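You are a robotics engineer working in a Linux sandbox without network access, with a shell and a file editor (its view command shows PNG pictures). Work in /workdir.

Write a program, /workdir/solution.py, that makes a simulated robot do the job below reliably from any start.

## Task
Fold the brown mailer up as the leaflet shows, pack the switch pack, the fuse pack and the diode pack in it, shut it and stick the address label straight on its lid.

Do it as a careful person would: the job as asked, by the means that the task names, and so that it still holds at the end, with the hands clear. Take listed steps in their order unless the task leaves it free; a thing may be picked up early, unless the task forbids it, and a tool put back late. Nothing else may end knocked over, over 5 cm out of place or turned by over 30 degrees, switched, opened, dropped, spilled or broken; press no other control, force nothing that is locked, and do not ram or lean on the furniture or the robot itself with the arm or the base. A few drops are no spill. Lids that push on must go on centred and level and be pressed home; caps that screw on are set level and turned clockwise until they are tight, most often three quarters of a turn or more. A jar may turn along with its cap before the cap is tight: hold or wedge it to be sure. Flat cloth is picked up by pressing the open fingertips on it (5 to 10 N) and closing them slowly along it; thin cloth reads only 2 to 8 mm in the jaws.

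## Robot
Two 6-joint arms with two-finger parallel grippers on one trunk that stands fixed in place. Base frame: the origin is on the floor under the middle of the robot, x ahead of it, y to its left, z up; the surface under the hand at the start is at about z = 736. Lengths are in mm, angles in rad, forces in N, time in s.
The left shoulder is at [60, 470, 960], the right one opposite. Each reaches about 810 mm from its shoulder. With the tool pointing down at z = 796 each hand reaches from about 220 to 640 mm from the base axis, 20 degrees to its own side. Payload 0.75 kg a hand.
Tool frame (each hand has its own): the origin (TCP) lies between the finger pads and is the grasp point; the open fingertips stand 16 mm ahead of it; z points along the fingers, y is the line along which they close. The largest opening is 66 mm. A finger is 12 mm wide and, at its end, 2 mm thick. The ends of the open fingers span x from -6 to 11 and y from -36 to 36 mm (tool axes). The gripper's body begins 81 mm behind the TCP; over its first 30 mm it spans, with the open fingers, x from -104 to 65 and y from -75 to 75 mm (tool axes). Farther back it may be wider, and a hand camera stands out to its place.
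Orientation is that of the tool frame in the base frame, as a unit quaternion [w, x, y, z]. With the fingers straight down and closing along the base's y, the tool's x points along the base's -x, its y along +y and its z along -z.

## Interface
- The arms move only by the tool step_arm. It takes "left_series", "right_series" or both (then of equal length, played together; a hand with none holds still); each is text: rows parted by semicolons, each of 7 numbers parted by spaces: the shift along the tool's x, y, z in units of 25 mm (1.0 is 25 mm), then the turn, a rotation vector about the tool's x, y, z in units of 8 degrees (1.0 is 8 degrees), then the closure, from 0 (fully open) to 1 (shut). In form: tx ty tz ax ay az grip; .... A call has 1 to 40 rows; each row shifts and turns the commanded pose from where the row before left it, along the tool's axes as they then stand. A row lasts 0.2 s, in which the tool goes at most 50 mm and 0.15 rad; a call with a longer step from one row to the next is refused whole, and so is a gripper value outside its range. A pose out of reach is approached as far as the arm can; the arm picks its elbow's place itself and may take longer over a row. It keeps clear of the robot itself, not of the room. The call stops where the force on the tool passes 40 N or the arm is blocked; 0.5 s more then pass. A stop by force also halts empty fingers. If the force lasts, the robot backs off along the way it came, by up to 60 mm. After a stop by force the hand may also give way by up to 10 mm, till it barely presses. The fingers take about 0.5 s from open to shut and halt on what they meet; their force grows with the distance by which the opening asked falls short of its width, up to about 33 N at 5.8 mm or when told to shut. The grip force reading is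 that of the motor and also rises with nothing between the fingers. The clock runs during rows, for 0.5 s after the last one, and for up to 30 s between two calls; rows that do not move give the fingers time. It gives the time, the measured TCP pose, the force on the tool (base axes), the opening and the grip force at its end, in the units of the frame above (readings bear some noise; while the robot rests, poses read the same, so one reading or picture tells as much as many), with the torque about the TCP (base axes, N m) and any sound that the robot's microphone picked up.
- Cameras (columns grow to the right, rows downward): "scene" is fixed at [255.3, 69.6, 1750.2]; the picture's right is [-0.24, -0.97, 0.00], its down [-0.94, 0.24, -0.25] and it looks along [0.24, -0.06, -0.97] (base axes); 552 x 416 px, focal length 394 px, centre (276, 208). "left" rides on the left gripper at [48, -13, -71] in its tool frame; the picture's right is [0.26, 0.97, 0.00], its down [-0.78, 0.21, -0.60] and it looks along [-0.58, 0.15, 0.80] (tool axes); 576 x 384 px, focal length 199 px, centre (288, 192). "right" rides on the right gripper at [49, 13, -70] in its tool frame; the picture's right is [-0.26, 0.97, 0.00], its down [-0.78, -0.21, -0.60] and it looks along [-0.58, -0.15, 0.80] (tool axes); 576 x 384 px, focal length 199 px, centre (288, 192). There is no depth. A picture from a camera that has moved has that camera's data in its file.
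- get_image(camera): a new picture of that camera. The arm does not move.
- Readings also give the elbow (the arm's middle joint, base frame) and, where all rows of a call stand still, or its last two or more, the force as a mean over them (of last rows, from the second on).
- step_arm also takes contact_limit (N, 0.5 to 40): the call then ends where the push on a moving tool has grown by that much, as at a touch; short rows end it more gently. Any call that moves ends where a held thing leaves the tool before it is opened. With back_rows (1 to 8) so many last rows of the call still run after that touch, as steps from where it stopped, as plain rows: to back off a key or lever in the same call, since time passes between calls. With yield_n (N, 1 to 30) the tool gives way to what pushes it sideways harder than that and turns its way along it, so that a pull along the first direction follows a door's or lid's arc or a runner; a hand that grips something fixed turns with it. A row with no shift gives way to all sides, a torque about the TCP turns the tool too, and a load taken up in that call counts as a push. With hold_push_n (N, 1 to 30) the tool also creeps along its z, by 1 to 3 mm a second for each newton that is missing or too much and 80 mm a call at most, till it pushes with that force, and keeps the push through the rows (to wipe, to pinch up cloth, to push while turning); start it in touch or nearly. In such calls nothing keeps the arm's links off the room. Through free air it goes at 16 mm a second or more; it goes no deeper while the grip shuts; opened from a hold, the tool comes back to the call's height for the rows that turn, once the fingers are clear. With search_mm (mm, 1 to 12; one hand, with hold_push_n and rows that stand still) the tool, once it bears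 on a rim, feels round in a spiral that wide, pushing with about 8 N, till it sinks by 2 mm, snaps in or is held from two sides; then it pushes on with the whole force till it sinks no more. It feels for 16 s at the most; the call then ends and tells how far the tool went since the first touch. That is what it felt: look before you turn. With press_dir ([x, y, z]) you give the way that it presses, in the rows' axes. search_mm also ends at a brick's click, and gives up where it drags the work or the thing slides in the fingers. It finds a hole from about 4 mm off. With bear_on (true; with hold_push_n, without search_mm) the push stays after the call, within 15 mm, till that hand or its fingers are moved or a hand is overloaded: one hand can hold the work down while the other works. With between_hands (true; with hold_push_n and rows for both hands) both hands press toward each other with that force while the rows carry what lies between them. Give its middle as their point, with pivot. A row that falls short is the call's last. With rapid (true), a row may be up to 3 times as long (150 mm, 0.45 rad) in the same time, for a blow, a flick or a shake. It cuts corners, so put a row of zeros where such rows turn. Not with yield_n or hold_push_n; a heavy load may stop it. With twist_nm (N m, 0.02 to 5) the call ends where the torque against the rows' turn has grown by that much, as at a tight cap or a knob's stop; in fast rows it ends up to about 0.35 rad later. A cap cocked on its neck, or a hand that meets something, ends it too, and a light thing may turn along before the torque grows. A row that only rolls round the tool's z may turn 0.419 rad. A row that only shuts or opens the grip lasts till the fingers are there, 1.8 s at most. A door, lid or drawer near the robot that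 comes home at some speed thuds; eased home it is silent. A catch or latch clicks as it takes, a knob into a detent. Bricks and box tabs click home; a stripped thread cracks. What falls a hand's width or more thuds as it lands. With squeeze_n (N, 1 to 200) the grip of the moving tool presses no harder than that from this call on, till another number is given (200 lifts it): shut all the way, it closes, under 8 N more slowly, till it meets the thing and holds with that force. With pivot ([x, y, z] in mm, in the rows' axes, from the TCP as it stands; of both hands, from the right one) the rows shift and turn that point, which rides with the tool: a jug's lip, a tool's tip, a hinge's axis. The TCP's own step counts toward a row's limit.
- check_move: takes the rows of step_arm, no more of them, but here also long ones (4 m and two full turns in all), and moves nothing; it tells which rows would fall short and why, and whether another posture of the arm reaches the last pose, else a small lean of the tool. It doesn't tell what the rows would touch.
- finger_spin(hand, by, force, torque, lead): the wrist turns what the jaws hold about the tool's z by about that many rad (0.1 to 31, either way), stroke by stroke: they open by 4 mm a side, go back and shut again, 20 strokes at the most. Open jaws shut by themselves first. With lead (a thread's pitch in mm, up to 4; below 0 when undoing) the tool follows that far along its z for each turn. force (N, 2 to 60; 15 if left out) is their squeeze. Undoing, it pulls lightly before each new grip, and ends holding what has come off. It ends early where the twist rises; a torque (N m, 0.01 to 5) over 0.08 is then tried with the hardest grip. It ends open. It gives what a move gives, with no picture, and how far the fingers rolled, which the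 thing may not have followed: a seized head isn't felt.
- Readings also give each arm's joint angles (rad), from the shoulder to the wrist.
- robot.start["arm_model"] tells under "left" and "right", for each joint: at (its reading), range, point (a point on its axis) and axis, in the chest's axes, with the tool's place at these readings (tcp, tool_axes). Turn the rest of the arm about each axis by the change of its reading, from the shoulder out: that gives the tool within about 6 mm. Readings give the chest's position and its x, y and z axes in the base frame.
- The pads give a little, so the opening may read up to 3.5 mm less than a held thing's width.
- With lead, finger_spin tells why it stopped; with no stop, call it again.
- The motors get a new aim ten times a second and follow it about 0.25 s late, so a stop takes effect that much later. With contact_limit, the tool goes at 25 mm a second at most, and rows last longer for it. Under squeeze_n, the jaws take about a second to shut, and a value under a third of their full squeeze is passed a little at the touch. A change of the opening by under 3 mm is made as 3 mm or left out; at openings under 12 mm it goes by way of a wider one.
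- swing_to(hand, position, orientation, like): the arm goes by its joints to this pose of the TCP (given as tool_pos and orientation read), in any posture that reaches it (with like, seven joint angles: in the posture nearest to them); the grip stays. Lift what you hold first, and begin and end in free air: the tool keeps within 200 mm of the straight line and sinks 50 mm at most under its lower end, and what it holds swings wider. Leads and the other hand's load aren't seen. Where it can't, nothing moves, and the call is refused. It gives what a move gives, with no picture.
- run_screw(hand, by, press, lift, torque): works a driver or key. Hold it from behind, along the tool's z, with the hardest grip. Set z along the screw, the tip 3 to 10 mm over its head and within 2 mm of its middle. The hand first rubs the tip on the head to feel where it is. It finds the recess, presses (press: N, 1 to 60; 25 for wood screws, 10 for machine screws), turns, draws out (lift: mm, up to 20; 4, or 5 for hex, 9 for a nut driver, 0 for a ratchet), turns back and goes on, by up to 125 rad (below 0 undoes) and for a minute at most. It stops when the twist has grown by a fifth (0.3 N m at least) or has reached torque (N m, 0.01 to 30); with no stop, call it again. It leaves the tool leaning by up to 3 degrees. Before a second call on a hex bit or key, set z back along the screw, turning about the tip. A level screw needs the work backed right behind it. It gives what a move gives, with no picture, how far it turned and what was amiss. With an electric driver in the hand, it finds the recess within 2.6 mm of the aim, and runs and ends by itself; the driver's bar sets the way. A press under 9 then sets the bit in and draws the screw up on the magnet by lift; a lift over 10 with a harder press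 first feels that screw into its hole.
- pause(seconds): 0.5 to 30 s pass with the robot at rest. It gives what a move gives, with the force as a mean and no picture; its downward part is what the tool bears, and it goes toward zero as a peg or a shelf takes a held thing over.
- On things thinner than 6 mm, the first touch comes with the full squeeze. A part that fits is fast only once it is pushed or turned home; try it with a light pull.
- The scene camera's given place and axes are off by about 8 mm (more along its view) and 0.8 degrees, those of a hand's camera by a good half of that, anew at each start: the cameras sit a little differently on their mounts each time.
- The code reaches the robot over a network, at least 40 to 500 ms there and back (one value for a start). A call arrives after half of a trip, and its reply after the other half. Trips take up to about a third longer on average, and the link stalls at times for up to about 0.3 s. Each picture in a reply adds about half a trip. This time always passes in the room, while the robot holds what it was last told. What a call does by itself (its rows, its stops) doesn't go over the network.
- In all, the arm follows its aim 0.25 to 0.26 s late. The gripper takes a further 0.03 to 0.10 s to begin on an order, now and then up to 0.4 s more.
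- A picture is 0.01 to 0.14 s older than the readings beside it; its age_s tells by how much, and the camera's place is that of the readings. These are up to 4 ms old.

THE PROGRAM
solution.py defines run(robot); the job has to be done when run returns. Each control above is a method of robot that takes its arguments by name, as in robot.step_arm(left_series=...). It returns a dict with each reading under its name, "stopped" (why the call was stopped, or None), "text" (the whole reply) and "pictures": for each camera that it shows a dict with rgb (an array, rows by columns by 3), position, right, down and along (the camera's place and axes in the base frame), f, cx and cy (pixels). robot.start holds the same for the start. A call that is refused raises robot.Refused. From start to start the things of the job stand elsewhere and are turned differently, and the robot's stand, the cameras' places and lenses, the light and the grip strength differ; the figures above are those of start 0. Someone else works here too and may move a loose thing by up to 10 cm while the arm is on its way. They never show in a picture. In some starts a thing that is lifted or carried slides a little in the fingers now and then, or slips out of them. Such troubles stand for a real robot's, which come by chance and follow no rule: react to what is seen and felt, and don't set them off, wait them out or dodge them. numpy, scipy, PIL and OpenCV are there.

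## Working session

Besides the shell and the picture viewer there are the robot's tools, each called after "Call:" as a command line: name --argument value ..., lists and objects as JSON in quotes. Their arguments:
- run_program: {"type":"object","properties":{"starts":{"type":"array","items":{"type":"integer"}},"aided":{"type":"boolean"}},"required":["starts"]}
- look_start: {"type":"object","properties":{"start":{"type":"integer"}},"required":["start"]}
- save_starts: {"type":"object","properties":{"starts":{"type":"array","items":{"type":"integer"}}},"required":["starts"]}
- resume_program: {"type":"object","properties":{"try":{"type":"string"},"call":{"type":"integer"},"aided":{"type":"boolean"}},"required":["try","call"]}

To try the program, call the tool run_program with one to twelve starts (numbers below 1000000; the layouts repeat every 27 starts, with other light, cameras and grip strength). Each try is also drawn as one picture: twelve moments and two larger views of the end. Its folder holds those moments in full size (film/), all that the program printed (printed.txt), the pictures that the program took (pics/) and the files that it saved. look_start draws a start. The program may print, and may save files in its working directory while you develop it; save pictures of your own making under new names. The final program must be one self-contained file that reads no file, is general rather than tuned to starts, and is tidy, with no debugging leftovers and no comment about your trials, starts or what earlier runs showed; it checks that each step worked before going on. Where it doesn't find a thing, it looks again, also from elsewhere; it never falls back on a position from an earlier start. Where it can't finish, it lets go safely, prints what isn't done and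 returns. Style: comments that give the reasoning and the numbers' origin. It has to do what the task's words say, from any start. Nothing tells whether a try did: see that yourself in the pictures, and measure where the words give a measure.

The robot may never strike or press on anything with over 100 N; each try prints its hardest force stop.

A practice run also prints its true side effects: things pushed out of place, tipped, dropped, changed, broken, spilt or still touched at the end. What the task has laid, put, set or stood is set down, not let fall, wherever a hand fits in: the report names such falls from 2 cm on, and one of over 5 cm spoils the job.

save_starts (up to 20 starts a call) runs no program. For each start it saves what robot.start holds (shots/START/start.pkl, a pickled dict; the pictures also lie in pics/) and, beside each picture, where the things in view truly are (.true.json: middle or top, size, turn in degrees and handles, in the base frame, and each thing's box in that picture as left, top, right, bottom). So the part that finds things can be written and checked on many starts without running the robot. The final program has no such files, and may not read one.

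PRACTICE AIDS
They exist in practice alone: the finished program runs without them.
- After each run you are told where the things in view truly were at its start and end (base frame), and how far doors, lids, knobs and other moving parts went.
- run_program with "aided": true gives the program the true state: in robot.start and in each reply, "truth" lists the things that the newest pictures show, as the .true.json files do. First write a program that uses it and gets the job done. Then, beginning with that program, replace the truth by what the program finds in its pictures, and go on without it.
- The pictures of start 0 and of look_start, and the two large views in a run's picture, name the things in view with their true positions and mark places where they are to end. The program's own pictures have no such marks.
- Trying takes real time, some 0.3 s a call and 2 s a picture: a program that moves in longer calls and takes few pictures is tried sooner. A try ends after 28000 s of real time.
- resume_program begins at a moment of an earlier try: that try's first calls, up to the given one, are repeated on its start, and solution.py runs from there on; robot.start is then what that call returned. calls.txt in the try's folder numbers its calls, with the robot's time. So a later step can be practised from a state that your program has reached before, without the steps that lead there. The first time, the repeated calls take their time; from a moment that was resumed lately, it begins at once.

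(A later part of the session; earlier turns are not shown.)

View /workdir/v/s.png

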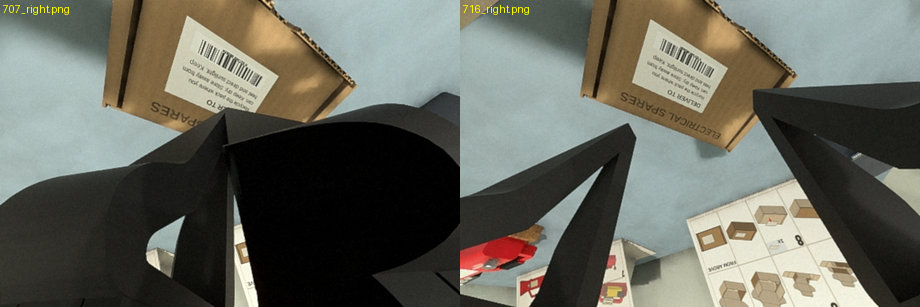

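```bash
cd /workdir && git status >/dev/null 2>&1 || echo nogit; mv src/80_job.py src/80_fetching.py; cat > src/90_job.py <<'E'
# ---------------------------------------------------------------------------
# The job
# ---------------------------------------------------------------------------

# task(shape) is what the hands do, outcome the angles at which the hinges usually come to rest after it,
# done(shape) the test of success, and action how the step is carried out, unless it is a plain stroke.
Step = namedtuple('Step', 'name task outcome done action', defaults=[None])
TRIES = 6


def past(limits):
    """The test whether any of these hinges is bent by more than its limit."""
    return lambda shape: any(shape.angles[name] > limit for name, limit in limits.items())


def tray_steps():
    ears = {name: 30 for name in NAMES if name.endswith('ear')}
    yield Step('tip the blank up', tip_up, {'bottom': 42, 'back wall': 42}, lambda shape: shape.slope('front wall') > 22)
    yield Step('fold the front wall', fold_front_wall, {'bottom': 0, 'front wall': 80}, past({'front wall': 65, **ears}))
    yield Step('fold the back wall', fold_back_wall, {'back wall': 82}, past({'back wall': 68, **ears}))
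    for side in SIDES:
        outer, top, inner = side_panels(side)
        back, front = (f'{side} {end} ear' for end in ENDS)
        yield Step(f'fold the {back}', partial(fold_back_ear, side=side), {back: 85}, past({back: 68, outer: 22}))
        yield Step(f'crease the {top}', partial(crease_top, side=side), {top: 51}, lambda shape, name=inner: shape.slope(name) > 35)
        yield Step(f'fold the {front}', partial(fold_front_ear, side=side), {front: 88}, past({front: 68, outer: 22}))
        if side == 'right':
            yield Step(f'set the {side} side up', partial(roll_side, side=side), side_angles(side, 45, 75, 0), past({outer: 22}))
        yield Step(f'roll the {side} side in', partial(roll_side, side=side),
                   dict.fromkeys((outer, top, inner, back, front, 'back wall', 'front wall'), 90), partial(Mailer.locked, side=side))


def lid_steps():
    for side in SIDES:
        wing = f'{side} wing'
        yield Step(f'fold the {wing}', partial(fold_wing, side=side), {wing: 93}, past({wing: 85, 'lid': 60}))
    yield Step('crease the tuck flap', crease_tuck, {'tuck': 45}, past({'tuck': 30}))
    yield Step('shut the lid', shut_lid, {'lid': 90, 'tuck': 90}, lambda shape: shape.shut)


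class Job(Packer):
    def steps_left(self):
        steps = [*tray_steps(), *(self.carrying(f'pack the {name}', name) for name in PACK_PLACES),
                 *lid_steps(), self.carrying('stick the label on', 'label')]
        return [step for step in steps if not step.done(self.mailer)]

    def carrying(self, title, name):
        return Step(title, partial(self.errand, name=name), {}, lambda shape: name in self.delivered, partial(self.deliver, name))

    def fold(self, step, following):
        def later(shape):
            for other in following:
                yield other.task(shape)
                shape = shape.bent(other.outcome)

        task = step.task(self.shape)
        # Neither the tipped blank nor the shut box is easy to move, so the step after these is provided for at once.
        parts = self.engage(task, later(self.shape.bent(step.outcome)), together=step.task in (tip_up, shut_lid))
        self.perform(parts, task.lift)
        self.mailer = self.mailer.bent(step.outcome)
        self.inspect(list(step.outcome))

    def work(self):
        tries = Counter()
        while steps := self.steps_left():
            step = steps[0]
            tries[step.name] += 1
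            if tries[step.name] > TRIES:
                raise GiveUp(f'{TRIES} tries to {step.name} have failed')
            try:
                if step.action:
                    step.action()
                else:
                    self.fold(step, steps[1:])
            except Setback as trouble:
                print(f'While trying to {step.name}: {trouble}.')
                self.recover()
E
python3 - <<'E'
import sys; sys.path.insert(0,'/workdir/dev')
from ed import sub
sub('00',"from collections import namedtuple\n","from collections import Counter, namedtuple\nfrom functools import partial\n")
sub('60',"        self.packed = []","        self.delivered = set()")
sub('dev/hooks.py',"b.packed=[];","b.delivered=set();")
s=open('src/60_bench.py').read()
s+='''
    def inspect(self, names):
        """Look at these panels with both hands' cameras, from the nearest postures that show them well."""
        target = np.concatenate([self.mailer.corners(name) for name in names]).mean(0)
        for arm in sorted(self.rig.arms, key=lambda arm: -norm(arm.tool()[:3, 3] - target)):
            postures = self.viewpoints(arm, target, (190, 290), 60, (35, 70))
            if len(postures) and not arm.load:
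                self.travel({arm: (postures[norm(postures - arm.q).argmin()], OPEN)})
        self.look(*self.rig.arms)
'''
open('src/60_bench.py','w').write(s)
s=open('src/80_fetching.py').read()
a=s.index('    def stow('); b=s.index('    def apply_label(')
s=s[:a]+'''    def deliver(self, name):
        """Bring a pack or the label to its place, from wherever it has got to."""
        for _ in range(2):  # a pack may first have to be turned
            if name in self.things:
                self.fetch(name)
        for arm in self.rig.arms:
            if arm.load and name in PACKS:
                self.perform(self.engage(stow_pack(self.shape, name, arm.load.grip, only(arm))))
                self.let_go(arm)
            elif arm.load:
                self.apply_label(arm)
        pose = self.find(name)
        if name == 'label' and name not in self.things:
            self.perform(self.engage(press_label(self.shape, inverse(self.mailer.pose) @ pose)))
        if name not in self.things:
            self.delivered.add(name)

    def views_of(self, targets):
        """Ever more pictures: from where the cameras are, then from above each target."""
        yield from map(self.rig.view, self.rig.arms)
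        self.park()
        yield self.rig.view()
        for target, arm in itertools.product(targets, self.rig.arms):
            for posture in self.viewpoints(arm, target, (200, 320), 60, (60, 88))[:1]:
                self.travel({arm: (posture, OPEN), self.rig.other(arm): (PARKED, OPEN)})
                yield self.rig.view(arm)

    def find(self, name):
        """Look for a thing at its place in or on the mailer, and else wherever it may lie about."""
        place = self.mailer.pose @ pack_place(name) if name in PACKS else self.mailer.frame['lid'] @ LABEL_PLACE
        around = [place[:3, 3] + offset for offset in (0, 160 * Y, 160 * X, -160 * Y, -160 * X)]
        for view in self.views_of(around):
            score, pose = spot_closely(view, name, ON_CARD, place)
            if score > SURE:
                return pose
            score, pose = spot_loose(view, name, self.rig.table_z)
            if score > SURE:
                self.things[name] = pose
                return pose
        raise Setback(f'the {name} is not in sight')

'''+s[b:]
s=s.replace("        return score, inverse(meant) @ found\n","")
s=s.replace("""                raise Setback(f'the {name} is not where it was')""","""                del self.things[name]
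                raise Setback(f'the {name} is not where it was')""")
open('src/80_fetching.py','w').write(s)
sub('50',"def spot_closely(","""def spot_loose(view, name, table_z):
    \"\"\"The same anywhere on the table.  The label's feeder faces the robot.\"\"\"
    if name in PACKS:
        return spot(view, name, ON_TABLE, (480, 0, table_z + PACK_HEIGHT), 390, range(0, 180, 10), 3)
    return spot(view, name, ON_FEEDER, (560, 100, table_z + LABEL_HEIGHT), 280, range(-175, 0, 5), 3)


def spot_closely(""")
s=open('src/60_bench.py').read()
a=s.index("        z = self.rig.table_z\n        found ="); b=s.index("        self.room = Room(")
s=s[:a]+"        self.things = {name: spot_loose(view, name, self.rig.table_z)[1] for name in LOOKS}\n"+s[b:]
open('src/60_bench.py','w').write(s)
s=open('dev/mock.py').read()
a=s.index('_perf='); b=s.index('try: S.run')
open('dev/mock.py','w').write(s[:a]+s[b:])
E
cat > dev/x_job.py <<'E'
def tpk(b,n):
    t=SPY.truth['address label' if n=='label' else n]
    return f"{apply(inverse(b.mailer.pose),t['centre']).round().astype(int).tolist()}/{wrap(t['yaw']-yaw_of(b.mailer.pose),180):.0f}/{t.get('tilt',0):.0f}".replace(' ','')
trace(Packer,'pick_up',lambda b,r,n,p:f"{n} {wstr(p)} w{p.arm.reading('gripper_width')}")
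trace(Packer,'reposition',lambda b,r,n,w:ps(b.things[n]))
trace(Packer,'find',lambda b,r,n:f'{n} {ps(inverse(b.mailer.pose)@r)} {tpk(b,n)}')
_fold=Job.fold; _deliver=Job.deliver; _perform=Job.perform
def fold(b,step,f):
    save(b,''); A=SPY.angles(); n=SPY.n; t=SPY.t; INFO[:]=[]
    try: _fold(b,step,f)
    finally: log('FOLD',n,step.name.replace('the ',''),*INFO,'->',' '.join(f'{SHORT[k]}{v:.0f}' for k,v in SPY.angles().items() if abs(v-A.get(k,0))>2.5))
def perform(b,*a):
    save(b,''); INFO.append(f'@{SPY.n}'); _perform(b,*a)
def deliver(b,n):
    save(b,''); k=SPY.n; INFO[:]=[]
    try: _deliver(b,n)
    finally: log('DELIVER',k,n,*INFO)
INFO=[]
Job.fold=fold; Job.deliver=deliver; Job.perform=perform
trace(Handler,'drag',lambda b,r,parts,track:INFO.append('dD'[len(parts)-1]))
trace(Handler,'tow',lambda b,r,parts,track:INFO.append('t'))
def print(*a,file=None):
    import builtins
    builtins.print(*a,file=file) if file else log('SETBACK',str(a[0]).split(': ',1)[-1])
def main(robot):
    b=begin(robot,Job); b.work(); b.park(); log('DONE',f'{time.time()-SPY.t0:.0f}s real')
E
cat > j.sh <<'E'
#!/bin/bash
# j.sh [run prefix]: terse job logs
cd /workdir/runs; p=${1:-$(ls | tail -1 | cut -c1-3)}; for d in $p*; do echo "== $d"; grep -v -e SAVED -e ' look ' -e ' engage ' -e ' drag ' -e ' tow ' $d/log.txt | sed 's/^[0-9]* [0-9]*s \(FOLD\|DELIVER\) //' | tail -${N:-60} | cut -c1-${W:-130}; done
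E
chmod +x j.sh; time N=100 ./go.sh x_job 063_start8/state_52 | grep -v -e engage -e ' drag' -e ' tow'
```

```text
nogit
61 132s FOLD 52 tip blank up D -> 
61 132s g:2402 < fold:2323 < fold:2473 < work:2339 < main:2489 < run:2431 TypeError("<lambda>() got an unexpected keyword argument 'together'")
real	0m7.630s
user	0m7.745s
sys	0m0.408s
```

```bash
cd /workdir && sed -i "s/lambda b,r,\*a:' '.join(map(wstr,r))/lambda b,r,*a,**k:' '.join(map(wstr,r))/" dev/hooks.py && time N=100 ./go.sh x_job 063_start8/state_52 | grep -v -e engage -e ' drag' -e ' tow' | cut -c1-90
```

```text
61 132s FOLD 52 tip blank up D -> 
61 132s g:2402 < fold:2323 < fold:2473 < work:2339 < main:2489 < run:2431 TypeError("<lamb
real	0m7.155s
user	0m7.464s
sys	0m0.315s
```

```bash
cd /workdir && grep -n "'engage'" dev/hooks.py dev/aid.py dev/x_job.py | cut -c1-150
```

```text
dev/aid.py:13:trace(Handler,'engage',lambda b,r,*a:' '.join(map(wstr,r)))
```

```bash
cd /workdir && sed -i "s/lambda b,r,\*a:' '.join(map(wstr,r))/lambda b,r,*a,**k:' '.join(map(wstr,r))/" dev/aid.py && time N=100 ./go.sh x_job 063_start8/state_52 | grep -v -e engage -e ' drag' -e ' tow' | cut -c1-90
```

```text
73 166s FOLD 52 tip blank up D @61 -> 
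84 204s FOLD 73 fold front wall @74 -> 
102 271s FOLD 84 fold back wall t @90 -> 
119 329s FOLD 102 fold right back ear t @108 -> 
133 363s FOLD 119 crease right wall top @120 -> 
146 401s FOLD 133 fold right front ear @134 -> 
161 440s FOLD 146 set right side up @147 -> 
179 509s FOLD 161 roll right side in t @167 -> 
192 552s FOLD 179 fold left back ear @180 -> 
206 582s FOLD 192 crease left wall top @193 -> 
219 620s FOLD 206 fold left front ear @207 -> 
234 668s FOLD 219 roll left side in @220 -> 
234 668s DELIVER 234 switch pack
234 668s _amin:47 < <genexpr>:2151 < fetch:2151 < deliver:2209 < deliver:2479 < work:2337 
real	0m37.541s
user	0m39.156s
sys	0m0.617s
```

```bash
cd /workdir && sed -i 's/lambda shape,ways,keys_for,also=(),fingers=(1,):got.append((shape,ways,keys_for,fingers))/lambda shape,ways,keys_for,*a,**k:got.append((shape,ways,keys_for,(1,)))/' dev/why.py && python3 - <<'E'
import sys; sys.path.insert(0,'dev')
from why import *
tray=Mailer().bent({n:90 for n in NAMES if 'wall' in n or 'ear' in n})
for n in PACKS: print(stow_pack(tray,n,pack_grips(),None).strokes[0].ways.cost.round(1))
g=grips([(x, 0, -7) for x in (-14, -7, 0, 7, 14)], [180], (63,67, 71, 75, 79, 83), [0])
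why(lambda:stow_pack(tray,'switch pack',g,None),0,9)
E
```

```text
[3.9 3.6 3.8 3.8 3.6 3.9]
[1.9 4.4 1.8 3.9 2.1 3.6 2.1 3.3 3.  3.  2.1 3.3 2.1 3.6 4.4 1.8 3.9 1.9]
[4.5 4.5]
[ 0.  0. -7.] head 180 f 1 0 room 0.40 key 1 lid ball 34 gap 6
[ 7.  0. -7.] head 180 f 1 0 room 0.38 key 4 left front ear ball 24 gap 4
[-7.  0. -7.] head 180 f 1 0 room 0.37 key 1 lid ball 34 gap 6
[-14.   0.  -7.] head 180 f 1 0 room 0.35 key 1 lid ball 34 gap 5
[14.  0. -7.] head 180 f 1 0 room 0.26 key 4 left front ear ball 24 gap 2
[ 7.  0. -7.] head 180 f 1 0 room 0.24 key 4 left front ear ball 24 gap 2
[ 0.  0. -7.] head 180 f 1 0 room 0.20 key 2 front wall ball 24 gap 2
[-14.   0.  -7.] head 180 f 1 0 room 0.17 key 2 front wall ball 24 gap 1
[-7.  0. -7.] head 180 f 1 0 room 0.16 key 2 front wall ball 24 gap 1
```

```bash
cd /workdir && python3 - <<'E'
import sys; sys.path.insert(0,'/workdir/dev')
from ed import sub
sub('75',"def stow_pack(shape, name, ways, toll):","def stow_pack(name, ways, toll):")
sub('75',"return Task([Stroke(shape, either_way(ways)","return Task([Stroke(TRAY, either_way(ways)")
sub('75',"stow_pack(shape, name, ways, toll) if","stow_pack(name, ways, toll) if")
sub('75',"# The packs go in side","TRAY = Mailer().bent({name: 90 for name in NAMES if 'wall' in name or 'ear' in name})\n# The packs go in side")
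sub('75',"(35, 35, 8)","(34, 34, 8)")
sub('75',"(16, -4, 8)","(16, -5, 8)")
sub('80',"stow_pack(self.shape, name, wanted","stow_pack(name, wanted")
sub('80',"stow_pack(self.shape, name, arm","stow_pack(name, arm")
E
time N=100 ./go.sh x_job 063_start8/state_52 | grep -v -e engage -e ' drag' -e ' tow' | cut -c1-120 | tail -n +13
```

```text
245 705s pick_up switch pack L@[-7,0,-7] az-0 el71 r0 f180 w32.0
255 723s find switch pack (-28.0,4.0)/90.0 [55,-125,8]/39/0
255 723s DELIVER 234 switch pack t @246
261 736s pick_up fuse pack L@[7,0,-7] az-0 el75 r0 f180 w24.0
271 754s find fuse pack (-5.0,4.0)/90.0 [-39,-137,8]/27/0
271 754s DELIVER 255 fuse pack @262
277 770s pick_up diode pack L@[14,0,-7] az180 el67 r0 f0 w28.0
287 791s find diode pack (34.0,4.0)/90.0 [-53,-218,8]/-68/0
287 791s DELIVER 271 diode pack @278
305 852s FOLD 287 fold right wing t @293 -> 
318 891s FOLD 305 fold left wing @306 -> 
334 936s FOLD 318 crease tuck flap t @324 -> 
347 969s FOLD 334 shut lid @335 -> 
353 989s pick_up label L@[-8,-12,66] az-120 el13 r270 f0 w0.0
365 1026s find label (18.0,2.0)/-0.0 [-212,-65,75]/80/0
375 1063s DELIVER 347 label @366
376 1067s DONE 60s real
real	1m0.141s
user	1m2.548s
sys	0m1.030s
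```

Call:
run_program --starts '[0,1,2,3]' --aided true

```text
start 0: the program crashed; ended at 1326 s after 668 calls; force stops 3, the hardest at 40 N; side effects: none; picture: runs/094_start0/film.png
truly, at the start (base frame, mm): brown mailer middle [406.0, -111.0, 738.0], turned -129.0 degrees; switch pack middle [404.0, 105.0, 744.0], turned 122.0 degrees; brown mailer inside top [410.0, -113.0, 739.0], turned -129.0 degrees; fuse pack middle [424.0, 185.0, 744.0], turned -158.0 degrees; diode pack middle [598.0, 109.0, 744.0], turned -28.0 degrees; address label middle [674.0, 129.0, 812.0], turned -113.0 degrees; brown mailer right front ear middle [279.0, -139.0, 738.0], turned to -0.0 degrees (shut 90.0, open 0.0); brown mailer front wall middle [342.0, -59.0, 738.0], turned to 0.0 degrees (shut 90.0, open 0.0); brown mailer right outer wall middle [334.0, -200.0, 738.0], turned to -0.0 degrees (shut 90.0, open 0.0); brown mailer right wall top middle [312.0, -228.0, 738.0], turned to -0.0 degrees (shut 90.0, open 0.0); brown mailer left front ear middle [407.0, 20.0, 738.0], turned to -0.0 degrees (shut 90.0, open 0.0); brown mailer right inner wall middle [291.0, -254.0, 738.0], turned to -0.0 degrees (shut 90.0, open 0.0); brown mailer right back ear middle [405.0, -242.0, 738.0], turned to 0.0 degrees (shut 90.0, open 0.0); brown mailer back wall middle [471.0, -163.0, 738.0], turned to -0.0 degrees (shut 90.0, open 0.0); brown mailer left outer wall middle [479.0, -21.0, 738.0], turned to -0.0 degrees (shut 90.0, open 0.0); brown mailer left wall top middle [501.0, 6.0, 738.0], turned to -0.0 degrees (shut 90.0, open 0.0)
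truly, at the end (base frame, mm): brown mailer middle [366.0, -74.0, 738.0], turned 108.0 degrees; switch pack middle [394.0, 127.0, 744.0], turned 117.0 degrees; brown mailer inside top [362.0, -75.0, 739.0], turned 108.0 degrees; fuse pack middle [424.0, 185.0, 744.0], turned -158.0 degrees; diode pack middle [598.0, 109.0, 744.0], turned -28.0 degrees; address label middle [674.0, 129.0, 812.0], turned -113.0 degrees; thumb screw middle [447.0, -608.0, 795.0], turned -99.0 degrees; brown mailer left lid wing middle [341.0, -182.0, 850.0], turned to 13.8 degrees (shut 90.0, open 0.0); case cover middle [446.0, -710.0, 796.0], turned -99.0 degrees; grip clip middle [498.0, -682.0, 780.0], turned -99.0 degrees; brown mailer left inner wall middle [424.0, -249.0, 739.0], turned to 0.8 degrees (shut 90.0, open 0.0); torch body middle [446.0, -710.0, 773.0], turned -99.0 degrees; brown mailer left back ear middle [345.0, -189.0, 768.0], turned to -1.1 degrees (shut 90.0, open 0.0); brown mailer tuck flap middle [301.0, -96.0, 928.0], turned to 0.0 degrees (shut 90.0, open 0.0); brown mailer left wall top middle [413.0, -216.0, 738.0], turned to 0.6 degrees (shut 90.0, open 0.0); brown mailer left outer wall middle [402.0, -183.0, 738.0], turned to 0.0 degrees (shut 90.0, open 0.0)
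truly, parts that move: brown mailer right front ear turns from 90 (shut) to 0 (open) degrees: -0 at the start, -1.6 to 134.9 on the way, 94.5 at the end; brown mailer front wall turns from 90 (shut) to 0 (open) degrees: 0 at the start, -0.6 to 135.7 on the way, 81.2 at the end; brown mailer right outer wall turns from 90 (shut) to 0 (open) degrees: -0 at the start, -0 to 63.9 on the way, 38.1 at the end; brown mailer right wall top turns from 90 (shut) to 0 (open) degrees: -0 at the start, -0.1 to 162.2 on the way, 96.3 at the end; brown mailer left front ear turns from 90 (shut) to 0 (open) degrees: -0 at the start, -1.6 to 0.1 on the way, -1.2 at the end; brown mailer right inner wall turns from 90 (shut) to 0 (open) degrees: -0 at the start, -40.7 to 2.7 on the way, -16.1 at the end; brown mailer right back ear turns from 90 (shut) to 0 (open) degrees: 0 at the start, -6.7 to 142.7 on the way, 84.8 at the end; brown mailer back wall turns from 90 (shut) to 0 (open) degrees: -0 at the start, -0 to 139.3 on the way, 75 at the end
test

start 1: the program crashed; ended at 381 s after 227 calls; force stops 0; side effects: none; picture: runs/094_start1/film.png
truly, at the start (base frame, mm): brown mailer middle [408.0, -194.0, 744.0], turned -116.0 degrees; switch pack middle [297.0, 167.0, 751.0], turned -8.0 degrees; brown mailer inside top [412.0, -196.0, 746.0], turned -116.0 degrees; fuse pack middle [301.0, -8.0, 751.0], turned -22.0 degrees; diode pack middle [427.0, 106.0, 751.0], turned -116.0 degrees; address label middle [508.0, 169.0, 818.0], turned -57.0 degrees; brown mailer left front ear middle [379.0, -66.0, 744.0], turned to -0.0 degrees (shut 90.0, open 0.0); brown mailer front wall middle [334.0, -158.0, 744.0], turned to 0.0 degrees (shut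 90.0, open 0.0); brown mailer right front ear middle [291.0, -251.0, 744.0], turned to -0.0 degrees (shut 90.0, open 0.0); brown mailer left inner wall middle [488.0, -28.0, 744.0], turned to -0.0 degrees (shut 90.0, open 0.0); label feeder middle [558.0, 202.0, 780.0], turned -57.0 degrees; brown mailer left wall top middle [473.0, -59.0, 744.0], turned to -0.0 degrees (shut 90.0, open 0.0); brown mailer right outer wall middle [359.0, -298.0, 744.0], turned to -0.0 degrees (shut 90.0, open 0.0); brown mailer left outer wall middle [458.0, -90.0, 744.0], turned to -0.0 degrees (shut 90.0, open 0.0); brown mailer right wall top middle [344.0, -329.0, 744.0], turned to -0.0 degrees (shut 90.0, open 0.0); brown mailer right inner wall middle [329.0, -360.0, 744.0], turned to -0.0 degrees (shut 90.0, open 0.0)
truly, at the end (base frame, mm): brown mailer middle [410.0, -235.0, 744.0], turned 0.0 degrees; switch pack middle [297.0, 167.0, 751.0], turned -8.0 degrees; brown mailer inside top [410.0, -231.0, 746.0], turned 0.0 degrees; fuse pack middle [299.0, -7.0, 751.0], turned -27.0 degrees; diode pack middle [427.0, 106.0, 751.0], turned -116.0 degrees; address label middle [508.0, 169.0, 818.0], turned -57.0 degrees; thumb screw middle [512.0, -589.0, 801.0], turned -82.0 degrees; brown mailer left front ear middle [307.0, -291.0, 774.0], turned to -1.2 degrees (shut 90.0, open 0.0); brown mailer front wall middle [410.0, -291.0, 775.0], turned to 81.3 degrees (shut 90.0, open 0.0); brown mailer right front ear middle [512.0, -291.0, 774.0], turned to -1.2 degrees (shut 90.0, open 0.0); brown mailer left outer wall middle [295.0, -234.0, 744.0], turned to 0.0 degrees (shut 90.0, open 0.0); brown mailer left wall top middle [260.0, -234.0, 744.0], turned to -0.1 degrees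 (shut 90.0, open 0.0); case cover middle [539.0, -688.0, 802.0], turned -82.0 degrees; brown mailer left inner wall middle [226.0, -234.0, 744.0], turned to 0.1 degrees (shut 90.0, open 0.0); grip clip middle [582.0, -646.0, 786.0], turned -82.0 degrees; thumb screw middle [530.0, -730.0, 801.0], turned -82.0 degrees
truly, parts that move: brown mailer left front ear turns from 90 (shut) to 0 (open) degrees: -0 at the start, -2.9 to -0 on the way, -1.2 at the end; brown mailer front wall turns from 90 (shut) to 0 (open) degrees: 0 at the start, 0 to 136.9 on the way, 81.3 at the end; brown mailer right front ear turns from 90 (shut) to 0 (open) degrees: -0 at the start, -2.9 to -0 on the way, -1.2 at the end; brown mailer left inner wall turns from 90 (shut) to 0 (open) degrees: -0 at the start, -0 to 0.1 on the way, 0.1 at the end; brown mailer left wall top turns from 90 (shut) to 0 (open) degrees: -0 at the start, -0.1 to -0 on the way, -0.1 at the end; brown mailer right outer wall turns from 90 (shut) to 0 (open) degrees: -0 at the start, -0 to 1.2 on the way, 0.4 at the end; brown mailer left outer wall turns from 90 (shut) to 0 (open) degrees: -0 at the start, -0 to 1.4 on the way, 0 at the end; brown mailer right wall top turns from 90 (shut) to 0 (open) degrees: -0 at the start, -0.1 to -0 on the way, -0 at the end
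test

start 2: the program crashed; ended at 261 s after 153 calls; force stops 0; side effects: none; picture: runs/094_start2/film.png
truly, at the start (base frame, mm): brown mailer middle [334.0, -116.0, 747.0], turned -86.0 degrees; switch pack middle [418.0, 158.0, 754.0], turned 167.0 degrees; brown mailer inside top [338.0, -116.0, 749.0], turned -86.0 degrees; fuse pack middle [510.0, 154.0, 754.0], turned 154.0 degrees; diode pack middle [340.0, 193.0, 754.0], turned -176.0 degrees; address label middle [586.0, 145.0, 821.0], turned -88.0 degrees; brown mailer back wall middle [417.0, -110.0, 747.0], turned to -0.0 degrees (shut 90.0, open 0.0); brown mailer front wall middle [251.0, -123.0, 747.0], turned to 0.0 degrees (shut 90.0, open 0.0); brown mailer left outer wall middle [325.0, -2.0, 747.0], turned to -0.0 degrees (shut 90.0, open 0.0); brown mailer left back ear middle [407.0, -8.0, 747.0], turned to 0.0 degrees (shut 90.0, open 0.0); brown mailer left front ear middle [244.0, -21.0, 747.0], turned to -0.0 degrees (shut 90.0, open 0.0); brown mailer left wall top middle [322.0, 33.0, 747.0], turned to -0.0 degrees (shut 90.0, open 0.0); brown mailer right outer wall middle [343.0, -231.0, 747.0], turned to -0.0 degrees (shut 90.0, open 0.0); brown mailer right back ear middle [423.0, -212.0, 747.0], turned to 0.0 degrees (shut 90.0, open 0.0); brown mailer right front ear middle [260.0, -225.0, 747.0], turned to -0.0 degrees (shut 90.0, open 0.0); brown mailer lid middle [498.0, -104.0, 747.0], turned to -0.0 degrees (shut 90.0, open 0.0)
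truly, at the end (base frame, mm): brown mailer middle [402.0, -176.0, 752.0], turned 31.0 degrees; switch pack middle [418.0, 158.0, 754.0], turned 167.0 degrees; brown mailer inside top [400.0, -172.0, 753.0], turned 31.0 degrees; fuse pack middle [510.0, 154.0, 754.0], turned 154.0 degrees; diode pack middle [340.0, 193.0, 754.0], turned -176.0 degrees; address label middle [586.0, 145.0, 821.0], turned -88.0 degrees; thumb screw middle [322.0, -543.0, 804.0], turned -104.0 degrees; case cover middle [312.0, -645.0, 805.0], turned -104.0 degrees; grip clip middle [367.0, -622.0, 789.0], turned -104.0 degrees; thumb screw middle [288.0, -681.0, 804.0], turned -104.0 degrees; brown mailer left front ear middle [356.0, -298.0, 758.0], turned to 0.0 degrees (shut 90.0, open 0.0); torch body middle [312.0, -645.0, 783.0], turned -104.0 degrees; brown mailer left inner wall middle [244.0, -271.0, 753.0], turned to 0.0 degrees (shut 90.0, open 0.0); brown mailer left wall top middle [273.0, -253.0, 753.0], turned to 0.2 degrees (shut 90.0, open 0.0); brown mailer left outer wall middle [303.0, -235.0, 752.0], turned to 0.8 degrees (shut 90.0, open 0.0); brown mailer front wall middle [444.0, -246.0, 759.0], turned to -0.5 degrees (shut 90.0, open 0.0)
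truly, parts that move: brown mailer back wall turns from 90 (shut) to 0 (open) degrees: -0 at the start, -0 to 5.2 on the way, 5.2 at the end; brown mailer front wall turns from 90 (shut) to 0 (open) degrees: 0 at the start, -0.5 to 0 on the way, -0.5 at the end; brown mailer left outer wall turns from 90 (shut) to 0 (open) degrees: -0 at the start, -0 to 0.8 on the way, 0.8 at the end; brown mailer left back ear turns from 90 (shut) to 0 (open) degrees: 0 at the start, 0 to 0.1 on the way, 0.1 at the end; brown mailer left front ear turns from 90 (shut) to 0 (open) degrees: -0 at the start, -0 to -0 on the way, 0 at the end; brown mailer left wall top turns from 90 (shut) to 0 (open) degrees: -0 at the start, -0 to 0.2 on the way, 0.2 at the end; brown mailer right outer wall turns from 90 (shut) to 0 (open) degrees: -0 at the start, -0 to 0.7 on the way, 0.7 at the end; brown mailer right back ear turns from 90 (shut) to 0 (open) degrees: 0 at the start, 0 to 0.1 on the way, 0.1 at the end
test

start 3: the program crashed; ended at 270 s after 146 calls; force stops 0; side effects: none; picture: runs/094_start3/film.png
truly, at the start (base frame, mm): brown mailer middle [373.0, -90.0, 737.0], turned 127.0 degrees; switch pack middle [294.0, 248.0, 743.0], turned -71.0 degrees; brown mailer inside top [370.0, -92.0, 738.0], turned 127.0 degrees; fuse pack middle [308.0, 144.0, 743.0], turned -93.0 degrees; diode pack middle [429.0, 169.0, 743.0], turned 143.0 degrees; address label middle [493.0, 155.0, 811.0], turned -92.0 degrees; label feeder middle [553.0, 153.0, 773.0], turned -92.0 degrees; brown mailer right outer wall middle [304.0, 2.0, 737.0], turned to -0.0 degrees (shut 90.0, open 0.0); brown mailer right back ear middle [246.0, -57.0, 737.0], turned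 to 0.0 degrees (shut 90.0, open 0.0); brown mailer right wall top middle [283.0, 30.0, 737.0], turned to -0.0 degrees (shut 90.0, open 0.0); brown mailer right inner wall middle [262.0, 57.0, 737.0], turned to -0.0 degrees (shut 90.0, open 0.0); brown mailer back wall middle [307.0, -140.0, 737.0], turned to -0.0 degrees (shut 90.0, open 0.0); brown mailer right front ear middle [376.0, 41.0, 737.0], turned to -0.0 degrees (shut 90.0, open 0.0); brown mailer right lid wing middle [185.0, -113.0, 737.0], turned to 0.0 degrees (shut 90.0, open 0.0); brown mailer front wall middle [439.0, -40.0, 737.0], turned to 0.0 degrees (shut 90.0, open 0.0); brown mailer lid middle [242.0, -189.0, 737.0], turned to -0.0 degrees (shut 90.0, open 0.0)
truly, at the end (base frame, mm): brown mailer middle [395.0, -181.0, 740.0], turned 42.0 degrees; switch pack middle [294.0, 248.0, 743.0], turned -71.0 degrees; brown mailer inside top [393.0, -178.0, 741.0], turned 42.0 degrees; fuse pack middle [308.0, 144.0, 743.0], turned -93.0 degrees; diode pack middle [429.0, 169.0, 743.0], turned 143.0 degrees; address label middle [493.0, 155.0, 811.0], turned -92.0 degrees; thumb screw middle [301.0, -537.0, 794.0], turned -99.0 degrees; grip clip middle [351.0, -612.0, 779.0], turned -99.0 degrees; case cover middle [299.0, -640.0, 795.0], turned -99.0 degrees; thumb screw middle [278.0, -677.0, 794.0], turned -99.0 degrees; torch body middle [299.0, -640.0, 772.0], turned -99.0 degrees; brown mailer left front ear middle [374.0, -310.0, 743.0], turned to 0.0 degrees (shut 90.0, open 0.0); brown mailer left inner wall middle [259.0, -303.0, 741.0], turned to 0.1 degrees (shut 90.0, open 0.0); brown mailer left wall top middle [284.0, -281.0, 740.0], turned to 0.1 degrees (shut 90.0, open 0.0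); brown mailer left outer wall middle [310.0, -257.0, 740.0], turned to 0.7 degrees (shut 90.0, open 0.0); brown mailer front wall middle [451.0, -242.0, 743.0], turned to -0.7 degrees (shut 90.0, open 0.0)
truly, parts that move: brown mailer right outer wall turns from 90 (shut) to 0 (open) degrees: -0 at the start, -0 to 0.8 on the way, 0.8 at the end; brown mailer right back ear turns from 90 (shut) to 0 (open) degrees: 0 at the start, 0 to 0 on the way, 0 at the end; brown mailer right wall top turns from 90 (shut) to 0 (open) degrees: -0 at the start, -0 to 0.1 on the way, 0.1 at the end; brown mailer right inner wall turns from 90 (shut) to 0 (open) degrees: -0 at the start, -0 to -0 on the way, -0 at the end; brown mailer back wall turns from 90 (shut) to 0 (open) degrees: -0 at the start, -0 to 5.3 on the way, 5.3 at the end; brown mailer right front ear turns from 90 (shut) to 0 (open) degrees: -0 at the start, -0 to -0 on the way, 0 at the end; brown mailer right lid wing turns from 90 (shut) to 0 (open) degrees: 0 at the start, 0 to 0 on the way, 0 at the end; brown mailer front wall turns from 90 (shut) to 0 (open) degrees: 0 at the start, -0.7 to 0 on the way, -0.7 at the end
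test
```

```bash
cd /workdir && ./j.sh
```

```text
== 094_start0
51 123s scatter 0.5571071662157379 (404.4,-109.4)/-128.9 736.3884734059488 M[406, -111, 738]/-129/0 
51 tip blank up D D D D D D D D @205 -> B38 tip38
226 fold front wall @229 -> F81 B35 tip0
241 fold back wall t D t t @296 -> F76 B81
316 fold right back ear t t @342 -> F81 B74 RBe85
363 crease right wall top @367 -> Rt51
386 fold right front ear @391 -> RFe95
412 set right side up @417 -> Ro35
487 950s STOP stopped in row 17 (left hand): the held thing left the tool; the commanded pose is now the measured one
441 roll right side in t t @471 -> F66 B77 lid4 RFe79 Ri-9 Rw16 Lw3
520 1013s STOP stopped in row 3 (left hand): the force on the tool passed its limit at 40 N (the readings are from after the stop)
496 roll right side in t @510 -> RBe88 Ro21 Rt96 Ri-18 Lw6
522 1015s SETBACK a move was cut short (stopped in row 3 (left hand): the force on the tool passed i).
539 1050s STOP stopped in row 14 (left hand): the force on the tool passed its limit at 40 N (the readings are from after the stop
525 roll right side in @529 -> Ro36 Rt89 Ri-29 Lw21
541 1052s SETBACK a move was cut short (stopped in row 14 (left hand): the force on the tool passed ).
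544 roll right side in t @560 -> F70 B82 RFe90 Ro20 Rt96 Ri-16 Rw12
580 set right side up t d @608 -> F81 B76 Ro38
655 1297s STOP stopped in row 33 (left hand): the force on the tool passed its limit at 40 N (the readings are from after the stop
628 roll right side in t @642 -> RFe95 Ro41 Rt133 Ri-20 Lw18
657 1300s SETBACK a move was cut short (stopped in row 33 (left hand): the force on the tool passed ).
660 roll right side in -> Ro38 Rt96
664 1314s SETBACK the mailer has moved.
668 1325s work:2335 < main:2490 < run:2432 GiveUp('6 tries to roll the right side in have failed')
== 094_start1
51 117s scatter 0.5476326203666052 (411.9,-194.1)/-115.7 743.2899089029389 M[408, -194, 744]/-116/0 
51 tip blank up D D D D D @181 -> F13 B36 tip36
201 fold front wall @204 -> F81 tip0
215 fold back wall -> 
215 353s SETBACK there is no place on the table where the arms can do this.
217 fold back wall -> 
217 362s SETBACK there is no place on the table where the arms can do this.
219 fold back wall -> 
219 365s SETBACK there is no place on the table where the arms can do this.
221 fold back wall -> 
221 369s SETBACK there is no place on the table where the arms can do this.
223 fold back wall -> 
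223 373s SETBACK there is no place on the table where the arms can do this.
225 fold back wall -> 
225 377s SETBACK there is no place on the table where the arms can do this.
227 380s work:2335 < main:2490 < run:2432 GiveUp('6 tries to fold the back wall have failed')
== 094_start2
52 110s scatter 0.5373834450624255 (330.3,-116.4)/-85.7 746.0560659486242 M[334, -116, 747]/-86/0 
52 tip blank up D D D @125 -> B5
143 tip blank up -> 
143 235s SETBACK there is no place on the table where the arms can do this.
145 tip blank up -> 
145 244s SETBACK there is no place on the table where the arms can do this.
147 tip blank up -> 
147 248s SETBACK there is no place on the table where the arms can do this.
149 tip blank up -> 
149 252s SETBACK there is no place on the table where the arms can do this.
151 tip blank up -> 
151 256s SETBACK there is no place on the table where the arms can do this.
153 260s work:2335 < main:2490 < run:2432 GiveUp('6 tries to tip the blank up have failed')
== 094_start3
52 115s scatter 0.5658210524588053 (375.0,-88.4)/127.1 734.7572073089174 M[373, -90, 737]/127/0 
52 tip blank up D D D @118 -> B5
136 tip blank up -> 
136 244s SETBACK there is no place on the table where the arms can do this.
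138 tip blank up -> 
138 253s SETBACK there is no place on the table where the arms can do this.
140 tip blank up -> 
140 257s SETBACK there is no place on the table where the arms can do this.
142 tip blank up -> 
142 261s SETBACK there is no place on the table where the arms can do this.
144 tip blank up -> 
144 265s SETBACK there is no place on the table where the arms can do this.
146 270s work:2335 < main:2490 < run:2432 GiveUp('6 tries to tip the blank up have failed')
```

```bash
cd /workdir
cat dev/tr4.py | head -20; python3 dev/tr4.py 094_start2 128 139; python3 dev/tr4.py 094_start3 124 132;  python3 dev/tr4.py 094_start1 190 197; grep -h engage runs/094_start[0123]/log.txt | grep -e '-114' 
```

```text
"""tr4.py run first last : both fingertips in the TRUE mailer frame (yaw only), forces, widths, changed angles"""
import sys,pickle; sys.path.insert(0,'/workdir'); from solution import *
h=open(f'/workdir/runs/{sys.argv[1]}/log.pkl','rb'); a,b=map(int,sys.argv[2:4]); old={}
while True:
    try: e=pickle.load(h)
    except EOFError: break
    if not a<=e['n']<=b or e['call']=='get_image': continue
    m,A=e['true']; P=e['mailer'][0]; T=lying(*m['centre'][:2],P[2,3],m['yaw']); o=[]
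    for n in ('left','right'):
        sent,q,sense,push,zero,trim,foot,mount=e['cmd'][n]
        rep=pose_of(Rotation.from_quat(np.roll(e[n+'_orientation'],-1)).as_matrix(),e[n+'_tool_pos'])
        tool=foot@forward(SHOULDER[n],backward(SHOULDER[n],rep)+zero); want=foot@forward(SHOULDER[n],q)
        I=lambda v:','.join('%d'%round(x) for x in v)
        if norm(apply(inverse(P)@tool,TIP))<300: o.append(f"{n[0]} {I(apply(inverse(P)@tool,TIP))} e{I(rotate(inverse(P),apply(tool,TIP)-apply(want,TIP)))} f{I(rotate(inverse(P),e[n+'_wrist_force']))} w{e[n+'_gripper_width']:.0f}")
    D=inverse(P)@T
    print(e['n'],f"M{I(D[:2,3])},{m['centre'][2]-P[2,3]:.0f}/{yaw_of(D):.0f}/{m['tilt']:.0f}",*o,*[f'{SHORT[k]}{v:.0f}' for k,v in A.items() if old and abs(v-old[k])>1.5]); old=A
205 319s engage R@[-50,-114,1] az-78 el0 r90 f66 L@[-60,78,3] az90 el43 r135 f0
181 270s engage R@[-50,-114,1] az-78 el0 r90 f66 L@[-60,78,3] az90 el43 r225 f0
125 200s engage R@[-25,-114,1] az-102 el0 r270 f74 L@[-35,78,3] az60 el43 r135 f0
118 205s engage R@[-25,-114,1] az-90 el0 r270 f74 L@[10,78,3] az90 el54 r270 f0Traceback (most recent call last):
  File "/workdir/dev/tr4.py", line 16, in <module>
    print(e['n'],f"M{I(D[:2,3])},{m['centre'][2]-P[2,3]:.0f}/{yaw_of(D):.0f}/{m['tilt']:.0f}",*o,*[f'{SHORT[k]}{v:.0f}' for k,v in A.items() if old and abs(v-old[k])>1.5]); old=A
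    ~~~~~^^^^^^^^^^^^^^^^^^^^^^^^^^^^^^^^^^^^^^^^^^^^^^^^^^^^^^^^^^^^^^^^^^^^^^^^^^^^^^^^^^^^^^^^^^^^^^^^^^^^^^^^^^^^^^^^^^^^^^^^^^^^^^^^^^^^^^^^^^^^^^^^^^^^^^^^^^^^^^^^^^
  File "/workdir/solution.py", line 2488, in print
    builtins.print(*a,file=file) if file else log('SETBACK',str(a[0]).split(': ',1)[-1])
                                              ~~~^^^^^^^^^^^^^^^^^^^^^^^^^^^^^^^^^^^^^^^
  File "/workdir/solution.py", line 2376, in log
    def log(*a): print(SPY.n,f'{SPY.t:.0f}s',*a,file=SPY.f)
                       ^^^
NameError: name 'SPY' is not defined. Did you mean: 'Spy'?
Traceback (most recent call last):
  File "/workdir/dev/tr4.py", line 16, in <module>
    print(e['n'],f"M{I(D[:2,3])},{m['centre'][2]-P[2,3]:.0f}/{yaw_of(D):.0f}/{m['tilt']:.0f}",*o,*[f'{SHORT[k]}{v:.0f}' for k,v in A.items() if old and abs(v-old[k])>1.5]); old=A
    ~~~~~^^^^^^^^^^^^^^^^^^^^^^^^^^^^^^^^^^^^^^^^^^^^^^^^^^^^^^^^^^^^^^^^^^^^^^^^^^^^^^^^^^^^^^^^^^^^^^^^^^^^^^^^^^^^^^^^^^^^^^^^^^^^^^^^^^^^^^^^^^^^^^^^^^^^^^^^^^^^^^^^^^
  File "/workdir/solution.py", line 2488, in print
    builtins.print(*a,file=file) if file else log('SETBACK',str(a[0]).split(': ',1)[-1])
                                              ~~~^^^^^^^^^^^^^^^^^^^^^^^^^^^^^^^^^^^^^^^
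  File "/workdir/solution.py", line 2376, in log
    def log(*a): print(SPY.n,f'{SPY.t:.0f}s',*a,file=SPY.f)
                       ^^^
NameError: name 'SPY' is not defined. Did you mean: 'Spy'?
Traceback (most recent call last):
  File "/workdir/dev/tr4.py", line 16, in <module>
    print(e['n'],f"M{I(D[:2,3])},{m['centre'][2]-P[2,3]:.0f}/{yaw_of(D):.0f}/{m['tilt']:.0f}",*o,*[f'{SHORT[k]}{v:.0f}' for k,v in A.items() if old and abs(v-old[k])>1.5]); old=A
    ~~~~~^^^^^^^^^^^^^^^^^^^^^^^^^^^^^^^^^^^^^^^^^^^^^^^^^^^^^^^^^^^^^^^^^^^^^^^^^^^^^^^^^^^^^^^^^^^^^^^^^^^^^^^^^^^^^^^^^^^^^^^^^^^^^^^^^^^^^^^^^^^^^^^^^^^^^^^^^^^^^^^^^^
  File "/workdir/solution.py", line 2488, in print
    builtins.print(*a,file=file) if file else log('SETBACK',str(a[0]).split(': ',1)[-1])
                                              ~~~^^^^^^^^^^^^^^^^^^^^^^^^^^^^^^^^^^^^^^^
  File "/workdir/solution.py", line 2376, in log
    def log(*a): print(SPY.n,f'{SPY.t:.0f}s',*a,file=SPY.f)
                       ^^^
NameError: name 'SPY' is not defined. Did you mean: 'Spy'?
```

```bash
cd /workdir && sed -i "s/builtins.print(\*a,file=file) if file else log/builtins.print(*a,file=file) if file or not str(a[:1]).startswith(\"('While\") else log/" dev/x_job.py && python3 build.py dev/aid.py dev/x_job.py; python3 dev/tr4.py 094_start2 128 138; python3 dev/tr4.py 094_start3 124 131;  python3 dev/tr4.py 094_start1 192 196
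```

```text
128 M3,-2,1/1/0 l -38,76,6 e1,0,0 f1,-5,13 w0 r -23,-93,49 e1,-1,-1 f0,0,3 w66
129 M3,-2,1/1/0 l -38,76,6 e1,0,0 f0,-3,12 w0 r -23,-93,49 e1,-1,-1 f0,0,3 w66
132 M3,-1,1/1/0 l -37,77,6 e1,0,0 f1,-4,13 w0 r -23,-94,49 e1,0,-1 f-1,1,1 w66
133 M3,-1,1/1/0 l -37,77,6 e1,0,0 f1,-4,12 w0 r -20,-88,16 e1,0,0 f-9,2,5 w66
134 M3,-1,1/1/0 l -37,77,6 e1,0,0 f0,-5,12 w0 r -19,-87,12 e2,0,1 f0,-2,6 w66
135 M3,-1,1/1/0 l -37,77,6 e1,0,0 f1,-3,13 w0 r -19,-86,12 e1,0,0 f6,-2,-4 w66
136 M3,2,5/1/4 l -38,77,6 e0,0,0 f1,-3,13 w0 r -21,-90,55 e5,-27,-76 f-10,4,4 w66 B4
137 M3,2,5/1/4 l -38,77,6 e0,0,0 f1,-3,13 w0 r -25,-64,131 e0,0,0 f-1,2,-7 w66
138 M3,2,6/1/5 l -31,90,46 e0,0,2 f0,-13,-8 w0 r -26,-64,131 e0,-1,0 f-1,2,-7 w66
125 M-3,1,2/-0/0 l 11,79,4 e2,1,0 f-1,4,17 w0 r -26,-94,49 e-1,-1,-1 f-11,5,2 w66
126 M-3,1,2/-0/0 l 11,79,4 e2,1,0 f0,4,17 w0 r -26,-88,15 e-1,0,0 f2,-1,5 w66
127 M-3,1,2/-0/0 l 11,79,4 e2,1,0 f0,3,17 w0 r -27,-87,10 e-2,-1,0 f-5,2,9 w66
128 M-3,1,2/-0/0 l 11,79,4 e2,1,0 f0,4,16 w0 r -27,-87,10 e-2,-1,0 f-6,0,7 w66
129 M-3,1,6/-0/4 l 11,79,4 e2,1,0 f0,6,17 w0 r -26,-90,54 e-1,-27,-76 f-11,6,2 w66 B4
130 M-3,1,6/-0/4 l 11,79,4 e2,1,0 f0,4,16 w0 r -25,-62,131 e0,1,2 f0,1,-7 w66
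131 M-3,1,6/-0/5 l 10,89,47 e-1,-2,1 f-5,-16,-8 w0 r -25,-62,131 e0,1,2 f0,1,-8 w66
192 M-4,0,1/-0/0 l -61,74,6 e-3,-1,0 f8,-8,13 w0 r -54,-89,16 e0,-1,1 f-6,-2,7 w66
193 M-4,0,1/-0/0 l -61,74,6 e-3,-1,0 f8,-7,13 w0 r -55,-90,16 e0,-2,0 f6,2,-7 w66
194 M-4,2,3/1/2 l -61,73,6 e-3,-1,0 f8,-8,14 w0 r -56,-94,57 e-6,-31,-74 f3,1,5 w66 F10 B2
195 M-4,13,33/-0/37 l -62,73,7 e-4,-2,0 f5,-5,14 w0 r -54,-65,130 e-4,-1,-1 f-2,1,-8 w66 F13 B37 tip37
196 M-4,12,32/-0/36 l -64,90,46 e-2,3,1 f9,-15,-8 w0 r -54,-65,130 e-4,-1,-1 f-2,1,-8 w66
```

```bash
cd /workdir && python3 - <<'E'
import sys; sys.path.insert(0,'/workdir/dev')
from ed import sub
sub('55',"            keys += [key(shape, 10, 12, 48), key(shape, -6, 6, 48, 14)]","            keys += [key(shape, 12, 8, 48), *(key(shape, out, 0, 48, push=-3 * Z, speed=25) for out in (12, -20))]")
sub('dev/t_pick.py',"begin(R,Packer)","begin(R,Job)")
E
python3 build.py dev/aid.py dev/x_job.py; cat > /tmp/a.py <<'E'
import sys; sys.path[:0]=['/workdir','/workdir/dev']
from t_pick import *
b=bench('094_start1/state_215'); print(ps(b.mailer.pose),{k:v for k,v in b.mailer.angles.items() if v})
for sh in (b.shape,Mailer().bent({'front wall':81,'back wall':35})):
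  t=fold_back_wall(sh); print([len(s.ways.cost) for s in t.strokes])
  st=Stations(b.room,b.rig.arms,sh.at(b.mailer.pose)); print(np.isfinite(st.effort).sum(), b.room.crowding(sh,b.mailer.pose[None]))
E
python3 /tmp/a.py
```

```text
(413.9,-234.7)/-0.2 {'front wall': 81.3, 'back wall': 33.2, 'lid': 0.2, 'right back ear': 0.5, 'right front ear': -1.2, 'right outer wall': 0.4, 'right wing': 0.7, 'left back ear': 1.0, 'left front ear': -1.2, 'left wall top': -0.1, 'left inner wall': 0.1, 'left wing': 0.1}
[0, 266]
5574 [0.1]
[38, 264]
5707 [0.1]
```

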